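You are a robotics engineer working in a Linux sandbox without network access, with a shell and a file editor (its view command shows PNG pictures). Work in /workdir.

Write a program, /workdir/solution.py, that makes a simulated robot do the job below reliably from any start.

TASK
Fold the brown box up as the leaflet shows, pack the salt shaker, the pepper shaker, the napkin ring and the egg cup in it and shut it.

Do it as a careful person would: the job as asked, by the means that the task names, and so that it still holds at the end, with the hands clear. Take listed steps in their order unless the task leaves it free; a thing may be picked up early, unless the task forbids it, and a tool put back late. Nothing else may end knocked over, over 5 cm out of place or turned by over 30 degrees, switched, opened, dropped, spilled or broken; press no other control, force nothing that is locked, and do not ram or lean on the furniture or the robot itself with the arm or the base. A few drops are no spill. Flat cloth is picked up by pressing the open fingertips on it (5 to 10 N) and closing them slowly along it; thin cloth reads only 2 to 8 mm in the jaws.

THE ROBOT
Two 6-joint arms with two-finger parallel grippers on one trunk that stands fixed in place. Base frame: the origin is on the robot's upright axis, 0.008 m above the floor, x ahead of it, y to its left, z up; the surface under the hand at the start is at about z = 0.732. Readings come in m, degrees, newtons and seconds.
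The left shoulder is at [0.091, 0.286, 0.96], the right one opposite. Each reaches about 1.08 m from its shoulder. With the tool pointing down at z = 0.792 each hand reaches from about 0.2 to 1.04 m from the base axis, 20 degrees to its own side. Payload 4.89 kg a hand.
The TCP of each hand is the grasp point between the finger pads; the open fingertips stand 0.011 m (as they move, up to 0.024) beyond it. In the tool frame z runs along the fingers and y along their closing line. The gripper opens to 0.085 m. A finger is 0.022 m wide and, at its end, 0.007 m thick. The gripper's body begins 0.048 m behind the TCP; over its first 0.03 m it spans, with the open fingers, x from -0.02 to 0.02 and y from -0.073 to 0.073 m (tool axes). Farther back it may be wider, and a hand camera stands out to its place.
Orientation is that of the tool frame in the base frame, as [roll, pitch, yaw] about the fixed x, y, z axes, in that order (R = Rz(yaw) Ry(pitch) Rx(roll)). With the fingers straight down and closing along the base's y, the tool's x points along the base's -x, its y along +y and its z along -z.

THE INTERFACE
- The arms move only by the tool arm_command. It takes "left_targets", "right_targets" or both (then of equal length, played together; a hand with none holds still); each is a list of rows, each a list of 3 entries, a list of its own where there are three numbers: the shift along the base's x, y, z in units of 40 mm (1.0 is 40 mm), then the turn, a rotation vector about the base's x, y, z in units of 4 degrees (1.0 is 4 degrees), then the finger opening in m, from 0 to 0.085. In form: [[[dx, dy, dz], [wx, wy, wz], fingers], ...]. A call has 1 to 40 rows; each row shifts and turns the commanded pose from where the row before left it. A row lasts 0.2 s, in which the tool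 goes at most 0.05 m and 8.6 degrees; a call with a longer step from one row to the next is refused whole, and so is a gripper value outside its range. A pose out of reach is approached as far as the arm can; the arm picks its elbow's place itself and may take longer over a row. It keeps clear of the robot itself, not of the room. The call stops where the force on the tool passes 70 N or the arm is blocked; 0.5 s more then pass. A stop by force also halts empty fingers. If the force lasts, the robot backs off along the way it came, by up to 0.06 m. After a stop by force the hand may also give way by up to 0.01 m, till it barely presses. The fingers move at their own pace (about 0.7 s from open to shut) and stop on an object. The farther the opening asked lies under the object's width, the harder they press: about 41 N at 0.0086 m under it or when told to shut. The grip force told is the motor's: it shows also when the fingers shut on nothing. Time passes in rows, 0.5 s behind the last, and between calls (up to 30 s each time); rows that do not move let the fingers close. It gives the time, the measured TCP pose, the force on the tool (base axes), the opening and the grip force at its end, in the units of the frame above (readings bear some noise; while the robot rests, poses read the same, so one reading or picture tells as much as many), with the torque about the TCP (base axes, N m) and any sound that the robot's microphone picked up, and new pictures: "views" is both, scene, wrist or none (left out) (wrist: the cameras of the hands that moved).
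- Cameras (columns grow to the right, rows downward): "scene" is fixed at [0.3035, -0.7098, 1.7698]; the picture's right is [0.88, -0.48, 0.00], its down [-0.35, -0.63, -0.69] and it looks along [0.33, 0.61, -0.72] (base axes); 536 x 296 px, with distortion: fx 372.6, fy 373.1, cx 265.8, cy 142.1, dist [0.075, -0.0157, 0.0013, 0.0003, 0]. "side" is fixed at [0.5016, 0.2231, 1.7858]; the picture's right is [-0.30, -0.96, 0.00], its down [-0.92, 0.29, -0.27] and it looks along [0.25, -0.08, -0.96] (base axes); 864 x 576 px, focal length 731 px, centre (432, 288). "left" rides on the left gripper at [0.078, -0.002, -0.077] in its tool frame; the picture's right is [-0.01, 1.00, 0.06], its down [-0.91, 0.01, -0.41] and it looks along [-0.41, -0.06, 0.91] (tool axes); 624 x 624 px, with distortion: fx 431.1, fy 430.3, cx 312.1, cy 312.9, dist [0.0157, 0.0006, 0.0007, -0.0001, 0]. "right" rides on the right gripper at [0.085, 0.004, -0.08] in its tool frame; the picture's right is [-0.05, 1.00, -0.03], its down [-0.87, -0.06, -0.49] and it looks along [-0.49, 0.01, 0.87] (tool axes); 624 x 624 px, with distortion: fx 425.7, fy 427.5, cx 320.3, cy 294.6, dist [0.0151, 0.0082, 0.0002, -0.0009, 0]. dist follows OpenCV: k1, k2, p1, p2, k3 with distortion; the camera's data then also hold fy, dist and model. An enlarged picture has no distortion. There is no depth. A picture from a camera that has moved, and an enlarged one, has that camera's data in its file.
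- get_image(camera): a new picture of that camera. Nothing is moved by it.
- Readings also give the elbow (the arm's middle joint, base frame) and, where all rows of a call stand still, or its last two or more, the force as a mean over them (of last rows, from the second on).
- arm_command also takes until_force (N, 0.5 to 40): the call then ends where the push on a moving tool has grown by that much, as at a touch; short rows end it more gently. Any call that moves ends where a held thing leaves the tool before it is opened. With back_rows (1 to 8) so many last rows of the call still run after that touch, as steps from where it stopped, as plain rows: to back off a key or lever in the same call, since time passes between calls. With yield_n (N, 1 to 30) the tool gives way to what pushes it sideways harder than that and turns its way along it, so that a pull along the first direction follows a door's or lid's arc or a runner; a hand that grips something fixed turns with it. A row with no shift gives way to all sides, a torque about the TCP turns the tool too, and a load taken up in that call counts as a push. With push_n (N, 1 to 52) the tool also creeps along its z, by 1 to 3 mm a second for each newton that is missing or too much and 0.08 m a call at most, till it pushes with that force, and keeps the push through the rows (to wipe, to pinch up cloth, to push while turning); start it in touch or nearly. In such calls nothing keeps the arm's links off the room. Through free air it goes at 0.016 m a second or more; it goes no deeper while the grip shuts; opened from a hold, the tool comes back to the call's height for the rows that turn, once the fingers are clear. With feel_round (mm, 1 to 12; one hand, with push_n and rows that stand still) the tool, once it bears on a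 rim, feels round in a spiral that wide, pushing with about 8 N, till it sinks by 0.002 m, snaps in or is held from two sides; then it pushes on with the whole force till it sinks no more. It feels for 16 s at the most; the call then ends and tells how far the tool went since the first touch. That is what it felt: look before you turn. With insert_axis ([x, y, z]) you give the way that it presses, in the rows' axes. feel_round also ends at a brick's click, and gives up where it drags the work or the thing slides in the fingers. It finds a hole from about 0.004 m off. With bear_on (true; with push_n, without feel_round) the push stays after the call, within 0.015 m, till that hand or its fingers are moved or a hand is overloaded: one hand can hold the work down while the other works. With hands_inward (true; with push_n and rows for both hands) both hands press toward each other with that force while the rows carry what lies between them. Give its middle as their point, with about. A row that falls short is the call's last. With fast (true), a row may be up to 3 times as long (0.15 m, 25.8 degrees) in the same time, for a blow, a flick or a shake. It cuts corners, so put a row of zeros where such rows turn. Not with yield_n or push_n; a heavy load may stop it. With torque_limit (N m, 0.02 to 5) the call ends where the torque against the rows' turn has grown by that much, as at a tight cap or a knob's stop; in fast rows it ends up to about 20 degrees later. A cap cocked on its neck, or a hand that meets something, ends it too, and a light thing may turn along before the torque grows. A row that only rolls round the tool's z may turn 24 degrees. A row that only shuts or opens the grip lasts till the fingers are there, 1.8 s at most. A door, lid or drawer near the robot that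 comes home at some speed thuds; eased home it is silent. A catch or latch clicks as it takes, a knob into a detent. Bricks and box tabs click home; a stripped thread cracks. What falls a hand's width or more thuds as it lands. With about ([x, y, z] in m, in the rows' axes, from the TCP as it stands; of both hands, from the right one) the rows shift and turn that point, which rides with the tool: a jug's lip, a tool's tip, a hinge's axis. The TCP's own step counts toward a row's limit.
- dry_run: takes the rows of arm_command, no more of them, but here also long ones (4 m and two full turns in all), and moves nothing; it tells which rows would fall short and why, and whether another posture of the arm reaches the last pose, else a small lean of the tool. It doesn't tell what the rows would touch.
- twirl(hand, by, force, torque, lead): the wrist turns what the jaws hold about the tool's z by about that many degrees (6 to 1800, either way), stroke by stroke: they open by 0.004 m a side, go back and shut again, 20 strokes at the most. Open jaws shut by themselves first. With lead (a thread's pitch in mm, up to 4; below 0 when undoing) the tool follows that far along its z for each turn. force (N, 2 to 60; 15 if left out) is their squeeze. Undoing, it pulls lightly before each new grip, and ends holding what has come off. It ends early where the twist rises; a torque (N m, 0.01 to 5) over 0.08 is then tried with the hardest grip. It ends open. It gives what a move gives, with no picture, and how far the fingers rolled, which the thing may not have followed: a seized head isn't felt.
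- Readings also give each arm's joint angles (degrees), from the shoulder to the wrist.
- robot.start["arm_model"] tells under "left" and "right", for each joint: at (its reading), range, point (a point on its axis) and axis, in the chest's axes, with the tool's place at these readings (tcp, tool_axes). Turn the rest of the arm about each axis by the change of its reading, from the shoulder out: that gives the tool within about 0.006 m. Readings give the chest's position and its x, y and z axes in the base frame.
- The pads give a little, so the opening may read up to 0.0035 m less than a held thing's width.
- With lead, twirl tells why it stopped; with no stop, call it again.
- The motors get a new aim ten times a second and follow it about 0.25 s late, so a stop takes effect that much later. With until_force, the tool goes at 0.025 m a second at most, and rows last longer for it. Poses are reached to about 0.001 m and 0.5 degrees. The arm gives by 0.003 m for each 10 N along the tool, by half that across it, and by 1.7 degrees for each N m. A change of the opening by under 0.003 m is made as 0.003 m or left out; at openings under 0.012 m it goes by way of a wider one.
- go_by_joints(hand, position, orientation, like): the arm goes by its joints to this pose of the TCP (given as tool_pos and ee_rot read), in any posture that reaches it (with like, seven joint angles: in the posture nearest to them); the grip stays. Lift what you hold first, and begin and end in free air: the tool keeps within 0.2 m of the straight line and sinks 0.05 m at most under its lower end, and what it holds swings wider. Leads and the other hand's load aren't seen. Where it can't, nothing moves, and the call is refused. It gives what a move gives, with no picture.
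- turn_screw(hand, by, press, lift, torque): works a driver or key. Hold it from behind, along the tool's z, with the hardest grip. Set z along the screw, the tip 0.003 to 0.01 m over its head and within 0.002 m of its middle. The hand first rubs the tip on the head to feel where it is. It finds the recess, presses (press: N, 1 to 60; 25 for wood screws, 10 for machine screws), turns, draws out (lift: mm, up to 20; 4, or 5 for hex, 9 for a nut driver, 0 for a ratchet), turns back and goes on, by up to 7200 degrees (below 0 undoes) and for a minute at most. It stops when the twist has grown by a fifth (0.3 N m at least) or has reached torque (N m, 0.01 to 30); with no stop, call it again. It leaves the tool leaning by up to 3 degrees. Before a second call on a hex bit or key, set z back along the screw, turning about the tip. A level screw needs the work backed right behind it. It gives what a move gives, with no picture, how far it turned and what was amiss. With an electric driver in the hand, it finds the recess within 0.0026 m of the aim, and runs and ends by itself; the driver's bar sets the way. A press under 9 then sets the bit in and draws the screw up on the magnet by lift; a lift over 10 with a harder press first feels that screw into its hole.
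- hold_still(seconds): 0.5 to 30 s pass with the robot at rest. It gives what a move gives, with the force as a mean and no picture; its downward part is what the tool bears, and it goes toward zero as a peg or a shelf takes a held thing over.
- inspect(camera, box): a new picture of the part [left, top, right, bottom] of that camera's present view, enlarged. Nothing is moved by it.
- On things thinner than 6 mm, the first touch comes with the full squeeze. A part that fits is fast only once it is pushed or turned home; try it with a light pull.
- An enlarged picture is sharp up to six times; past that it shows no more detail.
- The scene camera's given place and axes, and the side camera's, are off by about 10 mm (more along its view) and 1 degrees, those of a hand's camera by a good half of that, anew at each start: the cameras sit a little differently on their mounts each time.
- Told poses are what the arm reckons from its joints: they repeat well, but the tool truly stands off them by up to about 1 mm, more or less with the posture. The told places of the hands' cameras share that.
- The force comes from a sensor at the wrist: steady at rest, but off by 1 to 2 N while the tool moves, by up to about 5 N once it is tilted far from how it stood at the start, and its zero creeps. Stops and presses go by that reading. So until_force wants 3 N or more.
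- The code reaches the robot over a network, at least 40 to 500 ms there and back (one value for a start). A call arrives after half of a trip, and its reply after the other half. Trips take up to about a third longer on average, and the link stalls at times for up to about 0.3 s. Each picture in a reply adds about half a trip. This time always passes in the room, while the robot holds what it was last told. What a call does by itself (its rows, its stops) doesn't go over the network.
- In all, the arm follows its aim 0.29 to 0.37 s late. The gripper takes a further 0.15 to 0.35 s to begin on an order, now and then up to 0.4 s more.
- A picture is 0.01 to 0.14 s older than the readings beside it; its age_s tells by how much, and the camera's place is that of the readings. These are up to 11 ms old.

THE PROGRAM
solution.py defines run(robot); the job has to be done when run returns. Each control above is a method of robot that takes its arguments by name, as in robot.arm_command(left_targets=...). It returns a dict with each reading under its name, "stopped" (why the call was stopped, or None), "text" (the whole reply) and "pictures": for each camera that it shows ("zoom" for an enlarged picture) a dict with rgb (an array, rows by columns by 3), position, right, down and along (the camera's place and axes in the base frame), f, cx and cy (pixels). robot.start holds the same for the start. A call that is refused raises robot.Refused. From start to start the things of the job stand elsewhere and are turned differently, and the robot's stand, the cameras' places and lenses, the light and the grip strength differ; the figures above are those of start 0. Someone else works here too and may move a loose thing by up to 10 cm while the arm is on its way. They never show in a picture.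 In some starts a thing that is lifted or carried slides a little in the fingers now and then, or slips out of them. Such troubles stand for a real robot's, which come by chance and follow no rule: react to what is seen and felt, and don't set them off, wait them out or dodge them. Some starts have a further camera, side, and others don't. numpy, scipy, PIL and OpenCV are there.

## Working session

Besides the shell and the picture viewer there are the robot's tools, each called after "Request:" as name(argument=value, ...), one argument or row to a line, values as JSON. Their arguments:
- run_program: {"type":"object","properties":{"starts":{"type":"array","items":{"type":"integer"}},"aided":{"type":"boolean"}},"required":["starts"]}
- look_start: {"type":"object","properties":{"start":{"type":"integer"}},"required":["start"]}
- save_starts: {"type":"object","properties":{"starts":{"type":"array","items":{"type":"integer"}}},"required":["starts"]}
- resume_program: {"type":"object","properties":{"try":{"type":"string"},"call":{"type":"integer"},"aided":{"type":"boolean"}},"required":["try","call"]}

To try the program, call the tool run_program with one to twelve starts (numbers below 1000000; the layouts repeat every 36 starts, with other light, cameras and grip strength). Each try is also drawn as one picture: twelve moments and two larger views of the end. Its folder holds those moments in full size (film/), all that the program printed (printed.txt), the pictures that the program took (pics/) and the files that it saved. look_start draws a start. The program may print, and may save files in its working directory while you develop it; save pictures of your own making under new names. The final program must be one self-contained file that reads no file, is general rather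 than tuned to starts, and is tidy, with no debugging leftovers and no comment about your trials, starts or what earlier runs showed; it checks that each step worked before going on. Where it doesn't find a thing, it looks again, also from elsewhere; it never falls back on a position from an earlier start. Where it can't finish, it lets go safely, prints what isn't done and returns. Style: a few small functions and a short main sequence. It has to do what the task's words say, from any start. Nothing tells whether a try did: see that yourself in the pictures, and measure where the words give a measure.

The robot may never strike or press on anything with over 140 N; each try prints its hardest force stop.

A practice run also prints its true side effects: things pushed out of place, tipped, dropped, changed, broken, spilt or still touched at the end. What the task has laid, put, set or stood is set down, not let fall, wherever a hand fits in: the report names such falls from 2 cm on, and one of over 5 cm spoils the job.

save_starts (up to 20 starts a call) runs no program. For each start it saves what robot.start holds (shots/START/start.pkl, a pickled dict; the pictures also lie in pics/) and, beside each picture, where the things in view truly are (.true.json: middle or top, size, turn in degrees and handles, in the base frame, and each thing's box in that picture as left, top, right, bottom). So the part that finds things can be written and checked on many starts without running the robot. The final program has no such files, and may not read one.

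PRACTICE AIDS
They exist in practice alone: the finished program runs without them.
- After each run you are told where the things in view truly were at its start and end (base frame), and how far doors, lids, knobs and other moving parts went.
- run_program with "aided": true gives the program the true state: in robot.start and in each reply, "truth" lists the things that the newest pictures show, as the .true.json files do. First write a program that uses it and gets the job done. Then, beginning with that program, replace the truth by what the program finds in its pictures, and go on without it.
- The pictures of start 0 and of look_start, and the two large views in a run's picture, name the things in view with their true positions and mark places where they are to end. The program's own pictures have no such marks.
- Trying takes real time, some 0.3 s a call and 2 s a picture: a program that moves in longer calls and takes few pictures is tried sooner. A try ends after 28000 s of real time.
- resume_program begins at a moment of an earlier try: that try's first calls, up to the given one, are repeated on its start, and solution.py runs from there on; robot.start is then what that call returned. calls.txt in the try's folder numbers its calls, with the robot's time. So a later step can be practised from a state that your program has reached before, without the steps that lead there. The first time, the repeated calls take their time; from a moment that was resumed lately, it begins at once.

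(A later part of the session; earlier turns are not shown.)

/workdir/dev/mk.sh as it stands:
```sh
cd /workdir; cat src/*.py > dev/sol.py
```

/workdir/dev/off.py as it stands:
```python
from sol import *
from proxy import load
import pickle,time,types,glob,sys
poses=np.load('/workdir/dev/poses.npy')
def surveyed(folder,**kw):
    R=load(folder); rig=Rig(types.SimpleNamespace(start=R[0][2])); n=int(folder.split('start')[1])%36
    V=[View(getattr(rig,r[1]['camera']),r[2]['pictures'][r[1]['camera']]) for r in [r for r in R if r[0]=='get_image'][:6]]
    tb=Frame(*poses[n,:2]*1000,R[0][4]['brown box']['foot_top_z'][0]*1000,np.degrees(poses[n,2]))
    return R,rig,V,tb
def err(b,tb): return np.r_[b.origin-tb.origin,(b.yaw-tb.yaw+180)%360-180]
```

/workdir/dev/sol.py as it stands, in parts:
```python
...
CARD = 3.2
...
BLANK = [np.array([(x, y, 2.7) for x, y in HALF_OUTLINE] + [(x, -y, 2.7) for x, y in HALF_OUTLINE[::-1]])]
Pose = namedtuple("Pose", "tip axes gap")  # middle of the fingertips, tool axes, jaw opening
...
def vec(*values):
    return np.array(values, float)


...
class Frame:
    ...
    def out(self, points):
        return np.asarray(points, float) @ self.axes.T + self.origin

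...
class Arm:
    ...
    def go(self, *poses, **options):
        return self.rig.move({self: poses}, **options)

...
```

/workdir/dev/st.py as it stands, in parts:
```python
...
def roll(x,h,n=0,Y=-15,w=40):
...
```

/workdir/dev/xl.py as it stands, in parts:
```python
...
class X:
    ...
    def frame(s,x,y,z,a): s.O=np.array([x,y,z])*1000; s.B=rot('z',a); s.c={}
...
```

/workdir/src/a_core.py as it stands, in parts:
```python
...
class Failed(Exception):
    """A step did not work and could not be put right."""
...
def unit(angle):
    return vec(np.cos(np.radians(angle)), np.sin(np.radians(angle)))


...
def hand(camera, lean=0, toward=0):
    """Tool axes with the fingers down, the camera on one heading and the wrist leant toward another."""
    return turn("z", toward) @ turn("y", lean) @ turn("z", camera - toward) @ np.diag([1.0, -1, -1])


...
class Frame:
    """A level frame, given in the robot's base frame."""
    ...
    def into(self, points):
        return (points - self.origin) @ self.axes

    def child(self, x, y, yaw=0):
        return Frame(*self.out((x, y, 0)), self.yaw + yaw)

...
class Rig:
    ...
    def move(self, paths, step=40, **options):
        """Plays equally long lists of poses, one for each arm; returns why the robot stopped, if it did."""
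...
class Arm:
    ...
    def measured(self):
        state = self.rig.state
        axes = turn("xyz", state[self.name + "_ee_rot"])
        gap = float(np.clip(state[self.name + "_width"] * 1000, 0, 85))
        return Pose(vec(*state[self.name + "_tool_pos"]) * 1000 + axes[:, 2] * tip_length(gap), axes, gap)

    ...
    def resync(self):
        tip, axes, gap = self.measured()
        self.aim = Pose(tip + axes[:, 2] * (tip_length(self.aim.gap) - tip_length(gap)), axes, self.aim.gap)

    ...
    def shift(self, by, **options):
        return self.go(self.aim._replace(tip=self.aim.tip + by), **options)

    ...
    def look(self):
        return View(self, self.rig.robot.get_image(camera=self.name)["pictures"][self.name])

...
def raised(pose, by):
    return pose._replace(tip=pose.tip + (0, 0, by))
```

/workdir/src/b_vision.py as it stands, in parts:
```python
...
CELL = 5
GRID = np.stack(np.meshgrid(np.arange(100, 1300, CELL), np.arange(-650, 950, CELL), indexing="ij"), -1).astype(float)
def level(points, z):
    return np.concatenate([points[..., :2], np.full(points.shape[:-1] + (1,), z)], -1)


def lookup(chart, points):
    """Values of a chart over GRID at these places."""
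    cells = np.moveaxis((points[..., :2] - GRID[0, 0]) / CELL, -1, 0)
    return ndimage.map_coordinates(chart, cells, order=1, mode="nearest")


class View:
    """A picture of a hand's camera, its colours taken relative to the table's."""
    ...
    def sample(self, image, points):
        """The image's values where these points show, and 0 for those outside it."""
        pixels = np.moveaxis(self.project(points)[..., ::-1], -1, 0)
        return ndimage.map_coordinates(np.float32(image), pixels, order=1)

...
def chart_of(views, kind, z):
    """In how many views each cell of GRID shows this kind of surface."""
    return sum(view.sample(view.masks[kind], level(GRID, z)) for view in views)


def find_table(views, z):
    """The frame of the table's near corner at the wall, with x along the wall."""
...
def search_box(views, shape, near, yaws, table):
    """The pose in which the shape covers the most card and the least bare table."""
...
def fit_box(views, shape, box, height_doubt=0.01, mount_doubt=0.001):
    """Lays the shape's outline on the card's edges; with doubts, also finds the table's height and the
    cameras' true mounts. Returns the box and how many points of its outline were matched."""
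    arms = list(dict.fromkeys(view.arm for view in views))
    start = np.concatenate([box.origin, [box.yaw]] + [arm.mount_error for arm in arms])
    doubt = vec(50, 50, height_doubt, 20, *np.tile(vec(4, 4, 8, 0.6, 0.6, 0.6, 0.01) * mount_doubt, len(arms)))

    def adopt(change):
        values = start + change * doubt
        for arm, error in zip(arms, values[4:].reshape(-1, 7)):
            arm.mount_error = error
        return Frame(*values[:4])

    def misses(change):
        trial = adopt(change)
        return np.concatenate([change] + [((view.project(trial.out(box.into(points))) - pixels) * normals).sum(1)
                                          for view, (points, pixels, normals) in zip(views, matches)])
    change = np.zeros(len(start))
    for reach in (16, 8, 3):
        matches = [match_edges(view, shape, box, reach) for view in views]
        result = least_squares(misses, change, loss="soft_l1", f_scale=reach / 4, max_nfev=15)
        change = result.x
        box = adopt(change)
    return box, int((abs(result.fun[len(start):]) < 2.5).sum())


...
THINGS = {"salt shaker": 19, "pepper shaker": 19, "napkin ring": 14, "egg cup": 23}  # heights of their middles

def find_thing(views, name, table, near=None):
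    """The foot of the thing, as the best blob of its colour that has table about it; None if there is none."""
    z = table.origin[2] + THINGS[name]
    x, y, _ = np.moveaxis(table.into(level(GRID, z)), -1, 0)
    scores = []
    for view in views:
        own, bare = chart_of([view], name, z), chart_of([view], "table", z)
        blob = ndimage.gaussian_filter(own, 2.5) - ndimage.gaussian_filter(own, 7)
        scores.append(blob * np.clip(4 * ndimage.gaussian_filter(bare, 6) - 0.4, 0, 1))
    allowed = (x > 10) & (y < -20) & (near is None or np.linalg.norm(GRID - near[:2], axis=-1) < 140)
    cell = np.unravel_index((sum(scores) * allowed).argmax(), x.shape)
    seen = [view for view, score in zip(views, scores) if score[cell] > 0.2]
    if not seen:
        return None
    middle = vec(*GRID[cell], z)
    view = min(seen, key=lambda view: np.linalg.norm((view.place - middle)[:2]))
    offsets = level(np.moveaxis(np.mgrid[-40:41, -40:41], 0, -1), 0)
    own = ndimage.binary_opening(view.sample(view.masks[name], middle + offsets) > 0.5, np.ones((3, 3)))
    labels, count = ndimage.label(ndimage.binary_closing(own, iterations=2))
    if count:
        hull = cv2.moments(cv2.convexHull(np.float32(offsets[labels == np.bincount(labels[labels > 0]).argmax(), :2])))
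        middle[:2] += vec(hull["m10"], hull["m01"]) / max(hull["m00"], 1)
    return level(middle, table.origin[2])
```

View /workdir/dev/a.png

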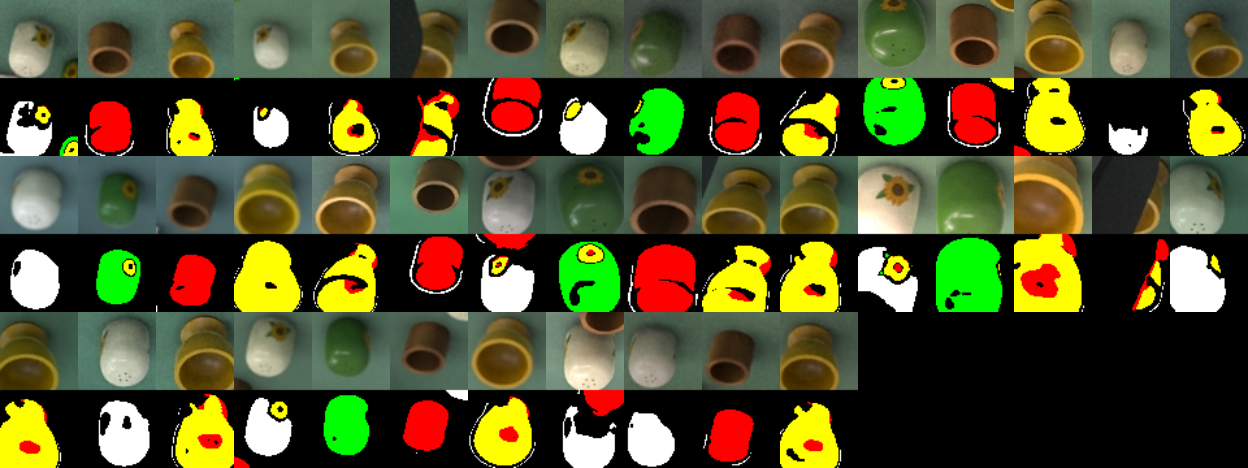

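```bash
cd /workdir && python - <<'EOF'
p='src/b_vision.py'; s=open(p).read()
s=s.replace('vec(4, 4, 8, 0.6, 0.6, 0.6, 0.01)','vec(4, 4, 10, 0.6, 0.6, 0.6, 0.015)')
s=s[:s.index('def find_thing')]+'''def blobs(view, name, z):
    """A chart of how well each cell shows a small patch of the thing's colour with table about it."""
    own, bare = chart_of([view], name, z), chart_of([view], "table", z)
    labels, _ = ndimage.label(ndimage.gaussian_filter(own, 1.5) > 0.3)
    own *= np.bincount(labels.ravel())[labels] * CELL ** 2 < 6000
    patch = ndimage.gaussian_filter(own, 2.5) - ndimage.gaussian_filter(own, 7)
    return patch * np.clip(4 * ndimage.gaussian_filter(bare, 6) - 0.4, 0, 1)


def blob_middle(view, name, middle):
    offsets = level(np.moveaxis(np.mgrid[-32:33, -32:33], 0, -1), 0)
    for _ in range(3):
        own = ndimage.binary_opening(view.sample(view.masks[name], middle + offsets) > 0.5, np.ones((3, 3)))
        own &= np.linalg.norm(offsets, axis=-1) < 32
        if own.sum() > 50:
            hull = cv2.moments(cv2.convexHull(np.float32(offsets[own, :2])))
            middle = middle + vec(hull["m10"], hull["m01"], 0) / hull["m00"]
    return middle


def find_thing(views, name, table, near=None):
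    """Where the thing stands on the table, or None if these views do not show it."""
    z = table.origin[2] + THINGS[name]
    x, y, _ = np.moveaxis(table.into(level(GRID, z)), -1, 0)
    scores = [blobs(view, name, z) for view in views]
    allowed = (x > 10) & (y < -20) & (near is None or np.linalg.norm(GRID - near[:2], axis=-1) < 140)
    cell = np.unravel_index((sum(scores) * allowed).argmax(), x.shape)
    found = [blob_middle(view, name, vec(*GRID[cell], z)) for view, score in zip(views, scores) if score[cell] > 0.2]
    return level(np.median(found, 0), table.origin[2]) if found else None


'''
open(p,'w').write(s)
EOF
cat > src/c_place.py <<'EOF'
# ---------------------------------------------------------------- the work place

REACH = 795  # from the shoulder to the forearm's end, with the elbow still bent
TRUNK = 165  # how far the trunk stands out at the table's height


class Scene:
    """Where the table, the box and the things are, and how much room there is about them."""

    def __init__(self, rig):
        self.views = [View(arm, rig.state["pictures"][arm.name]) if arm.name in (rig.state.get("pictures") or {})
                      else arm.look() for arm in rig.arms]
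        for x, y, camera in ((420, 190, 180), (480, 190, 265), (720, 130, 220), (600, 170, 90)):
            rig.move({arm: [Pose(vec(x, y * arm.side, 1120), hand(camera * arm.side), 85)] * 3 for arm in rig.arms})
            self.views += [arm.look() for arm in rig.arms]
        self.read()

    def read(self):
        table = find_table(self.views, 740)
        box = search_box(self.views, BLANK, table, range(-180, 180, 4), table)
        self.box, matched = fit_box(self.views, BLANK, box, height_doubt=15, mount_doubt=1)
        if matched < 200:
            raise Failed("the flat box is not to be seen")
        z = self.box.origin[2]
        self.table = find_table(self.views, z)
        self.things = {name: find_thing(self.views, name, self.table) for name in THINGS}
        x, y, _ = np.moveaxis(self.box.into(level(GRID, z)), -1, 0)
        under_box = (abs(x + 74) < 280) & (abs(y) < np.interp(x, (-305, -285, 148, 150), (95, 152, 152, 98)))
        before_table = self.table.into(level(GRID, z))[..., 0] < 20
        free = ((chart_of(self.views, "table", z) > 0.5) | under_box | before_table) & (GRID[..., 0] > TRUNK)
        fixed = ndimage.binary_opening(~free, np.ones((12, 12)))
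        fixed = ndimage.binary_dilation(fixed, iterations=4, mask=~free)
        self.room = CELL * (ndimage.distance_transform_edt(~fixed) - ndimage.distance_transform_edt(fixed))

    def clearance(self):
        """A chart of the distance to whatever stands on the table."""
        feet = [foot for foot in self.things.values() if foot is not None]
        return np.min([self.room] + [np.linalg.norm(GRID - foot[:2], axis=-1) - 23 for foot in feet], 0)

    def reaches(self, arm, tips, axes):
        """Whether the arm gets its fingertips to these places with its wrist clear of the wall."""
        wrist, stretch = arm.wrist(np.array(tips), axes)
        return stretch.max() < REACH and self.table.into(wrist)[..., 1].max() < -70

    def locate(self, views, shape):
        """Finds the box anew; returns how far it is from where it was thought to be."""
        old = self.box
        guess = search_box(views, shape, old, old.yaw + np.arange(-44, 45, 4), self.table)
        self.box, matched = max((fit_box(views, shape, box) for box in (old, guess)), key=lambda fit: fit[1])
        if matched < 30:
            self.box = old
            raise Failed("the box is lost from sight")
        return np.linalg.norm(self.box.origin - old.origin) + 2 * abs(self.box.yaw - old.yaw)


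# ---------------------------------------------------------------- laying the blank out

MIDDLE = -74  # of the blank, along its x
WORK_ZONE = vec((-347, 85), (-200, 235), (60, 235), (200, 165), (265, 110),
                (265, -110), (200, -165), (60, -235), (-200, -235), (-347, -85))


def border(corners):
    return np.concatenate([np.linspace(a, b, int(np.linalg.norm(b - a) / 20) + 1, endpoint=False)
                           for a, b in zip(corners, np.roll(corners, 1, 0))])


def plan_drag(scene):
    """Poses that take the blank, clear of everything, to where it lies lid first with room for both hands."""
    clearance, table = scene.clearance(), scene.table
    here = scene.box.child(MIDDLE, 0)
    steps = [np.arange(min(0, (low - now) // size), max(0, (high - now) // size) + 1)
             for now, low, high, size in ((here.origin[0], 400, 850, 10), (here.origin[1], -250, 300, 10),
                                          (here.yaw, min(here.yaw, 0) - 15, max(here.yaw, 0) + 15, 3))]
    middles = here.origin + level(10 * np.stack(np.meshgrid(*steps[:2], indexing="ij"), -1), 0)
    toll, to_go = [], []
    for yaw in here.yaw + 3 * steps[2]:
        blank = Frame(yaw=yaw).child(-MIDDLE, 0)
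        gap, zone = (lookup(clearance, middles[:, :, None] + blank.out(level(border(outline), 0))).min(-1)
                     for outline in (BLANK[0], WORK_ZONE))
        floor = middles + blank.origin
        depth, side, _ = np.moveaxis(table.into(floor), -1, 0)
        toll.append(1 + (np.maximum(30 - gap, 0) / 6) ** 2 + np.maximum(75 - table.into(middles)[..., 0], 0))
        to_go.append(np.linalg.norm(floor[..., :2] - (560, 0), axis=-1) + 30 * abs(yaw - table.yaw / 2)
                     + 10 * (np.maximum(-zone, 0) + np.maximum(175 - depth, 0) + np.maximum(side + 490, 0)))
    toll, goal = np.dstack(toll), np.dstack(to_go)
    to_go = np.where(goal == goal.min(), 0, 1e9)
    for _ in range(150):
        to_go = np.minimum(to_go, toll + ndimage.grey_erosion(
            to_go, structure=-np.linalg.norm(np.mgrid[-1:2, -1:2, -1:2], axis=0), mode="nearest"))
    moves = np.mgrid[-1:2, -1:2, -1:2].reshape(3, -1).T
    path = [np.array([-int(axis[0]) for axis in steps])]
    while to_go[tuple(path[-1])] > 0 and len(path) < 150:
        around = np.clip(path[-1] + moves, 0, np.array(to_go.shape) - 1)
        path.append(around[(to_go[tuple(around.T)] + np.linalg.norm(moves, axis=1)).argmin()])
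    path = (np.array(path) - path[0]) * vec(10, 10, 3)
    path[1:-1] = (path[:-2] + path[1:-1] + path[2:]) / 3
    return [Frame(*here.origin + (x, y, 0), here.yaw + yaw).child(-MIDDLE, 0) for x, y, yaw in path]


def drag_spots(rig, scene, path):
    """Two spots of the blank, as far apart as may be, that the hands can press on all along the path."""
    clearance = scene.clearance()
    spots = [(x, y * side, CARD) for side in (1, -1)
             for x, y in ((172, 60), (110, 116), (0, 118), (-110, 116), (-235, 108), (-270, 55), (-322, 50), (0, 50))]
    tracks = [np.array([frame.out(spot) for frame in path]) for spot in spots]
    tracks = [track for track in tracks
              if scene.table.into(track)[:, 0].min() > 35 and lookup(clearance, track).min() > 45
              and lookup(scene.room, track).min() > 70]
    lefts, rights = ([track for track in tracks if scene.reaches(arm, [track, track + (0, 0, 90)], hand(180))]
                     for arm in rig.arms)
    pairs = [(left, right) for left in lefts for right in rights if (left - right)[:, 1].min() > 150]
    return max(pairs, key=lambda pair: np.linalg.norm(pair[0][0] - pair[1][0]), default=None)


def touch(arm, pose):
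    """Lowers the hand to the pose till it touches; returns the fingertips' height."""
    arm.go(raised(pose, 20), step=25)
    if not arm.go(raised(pose, -20), step=2, until_force=4):
        raise Failed("there is nothing under the hand")
    return arm.measured().tip[2]


def lift(arm, z):
    for _ in range(3):
        if not arm.shift((0, 0, z - arm.aim.tip[2]), step=25):
            break
    arm.resync()


def look_down(rig, scene, height, camera=180):
    """Both cameras' views of the blank from above it."""
    x, y, z = scene.box.child(MIDDLE / 2, 0).origin
    back, aside = unit(camera) * (0.45 * height - 50)
    rig.move({arm: [Pose(vec(np.clip(x + back, 400, 680), min(y, 60) + arm.side * max(aside, 130), z + height),
                         hand(camera * arm.side), 85)] * 3 for arm in rig.arms})
    return [arm.look() for arm in rig.arms]


def drag(rig, scene, path):
    """Presses both hands' fingertips on the blank and slides it along the first part of the path."""
    for count in (14, 10, 6, 3):
        tracks = drag_spots(rig, scene, path[:count])
        if tracks:
            break
    else:
        raise Failed("the blank lies where the hands cannot slide it")
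    yaws = vec(*(frame.yaw for frame in path[:count]))
    poses = {arm: [Pose(tip, hand(180 + yaw - yaws.mean()), 0) for tip, yaw in zip(track, yaws)]
             for arm, track in zip(rig.arms, tracks)}
    rig.move({arm: [raised(poses[arm][0], 90)] for arm in rig.arms})
    for arm in rig.arms:
        depth = touch(arm, poses[arm][0]) - poses[arm][0].tip[2]
        print("touch", depth + poses[arm][0].tip[2])
        poses[arm] = [raised(pose, depth - 3.5) for pose in poses[arm]]
    rig.move(poses, step=8)
    rig.move({arm: [raised(arm.aim, 90)] for arm in rig.arms}, step=25)


def lay_out(rig, scene):
    for _ in range(14):
        path = plan_drag(scene)
        print("at", scene.box.origin, scene.box.yaw, len(path), path[:14][-1].origin, path[:14][-1].yaw)
        if len(path) <= 2:
            return
        drag(rig, scene, path)
        scene.locate(look_down(rig, scene, 330), BLANK)
    raise Failed("the blank does not slide into place")


EOF
sh dev/mk.sh; cat > dev/t.py <<'EOF'
from off import *
ims=[]
for f in sorted(glob.glob('../runs/032*')):
    R,rig,V,tb=surveyed(f); S=Scene.__new__(Scene); S.views=[View(a,R[0][2]['pictures'][a.name]) for a in rig.arms]+V; S.read()
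    print(err(S.box,tb),*[(S.things[n]-np.array(R[-1][4][n]['centre'])*1000)[:2] for n in THINGS])
    t0=time.time(); P=plan_drag(S); C=S.clearance(); print(time.time()-t0,len(P),P[-1].origin,P[-1].yaw,S.table.into(P[-1].origin),[int(lookup(C,p.out(border(BLANK[0]))).min()) for p in P[::2]])
    im=cv2.cvtColor(np.uint8(np.clip(C*2+60*(C>0),0,160)),cv2.COLOR_GRAY2BGR); px=lambda p:np.int32((p[:,:2]-GRID[0,0])[:,::-1]/CELL)
    for k in range(0,len(P),13):
        cv2.polylines(im,[px(P[k].out(BLANK[0]))],1,(0,200,255)); T=drag_spots(rig,S,P[k:k+14]); print(T and [P[k].into(t[0])[:2].round().tolist() for t in T],end=' ')
        if T: cv2.polylines(im,[px(T[0])],0,(0,0,255),2); cv2.polylines(im,[px(T[1])],0,(255,0,0),2)
    print(); cv2.polylines(im,[px(P[-1].out(level(WORK_ZONE,0)))],1,(0,255,0)); ims.append(im[::-1,::-1])
cv2.imwrite('a.png',np.hstack(ims))
EOF
cd dev; python t.py
```

```text
[-0.2 -0.   2.7  0.1] [ 2.7 -1. ] [  3.4 -14.4] [-1.  -5.9] [0.2 3.3]
0.6305243968963623 26 [557.7  -2.8 735.7] 6.365646443335859 [ 219.4 -732.6    0. ] [50, 37, 37, 39, 39, 39, 39, 39, 39, 39, 39, 39, 39]
[[172.0, 60.0], [-110.0, -116.0]] [[172.0, 60.0], [-110.0, -116.0]] 
[ 0.1 -1.   9.9 -0.1] [ 3.2 -0.7] [ 4.7 -1. ] [-3.  -3.2] [4.  0.3]
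1.8080074787139893 48 [561.3   1.6 742.9] 0.54629311397332 [ 231.7 -614.8    0. ] [8, 34, 69, 79, 75, 55, 45, 49, 54, 59, 67, 86, 105, 125, 131, 101, 79, 65, 54, 46, 41, 39, 41, 45]
[[172.0, -60.0], [-322.0, 50.0]] [[172.0, -60.0], [-322.0, 50.0]] [[172.0, 60.0], [-235.0, -108.0]] [[172.0, 60.0], [-110.0, -116.0]] 
[-0.5  0.3 15.2  0. ] [-5.6 -1.4] [-9.1 -3.1] [-11.1  -0. ] [2.5 1.4]
1.1011171340942383 30 [564.5 -32.1 754.2] -5.568714451473966 [ 174.7 -491.3    0. ] [33, 40, 47, 52, 55, 61, 67, 79, 91, 103, 102, 97, 91, 82, 58]
[[172.0, 60.0], [-322.0, -50.0]] [[172.0, 60.0], [-110.0, -116.0]] [[-110.0, 116.0], [172.0, -60.0]] 
[-1.  -0.1 -1.5  0.2] [-1.7 -1.7] [ 0.5 -0.4] [-4.5 -0.5] [1.9 0. ]
1.1502416133880615 31 [552.7 -25.9 746.5] -5.777956672988907 [ 188.8 -524.7    0. ] [36, 43, 46, 49, 54, 57, 63, 71, 81, 81, 74, 69, 66, 64, 59, 35]
[[172.0, 60.0], [-322.0, -50.0]] [[172.0, 60.0], [-110.0, -116.0]] [[-110.0, 116.0], [172.0, -60.0]] 
```

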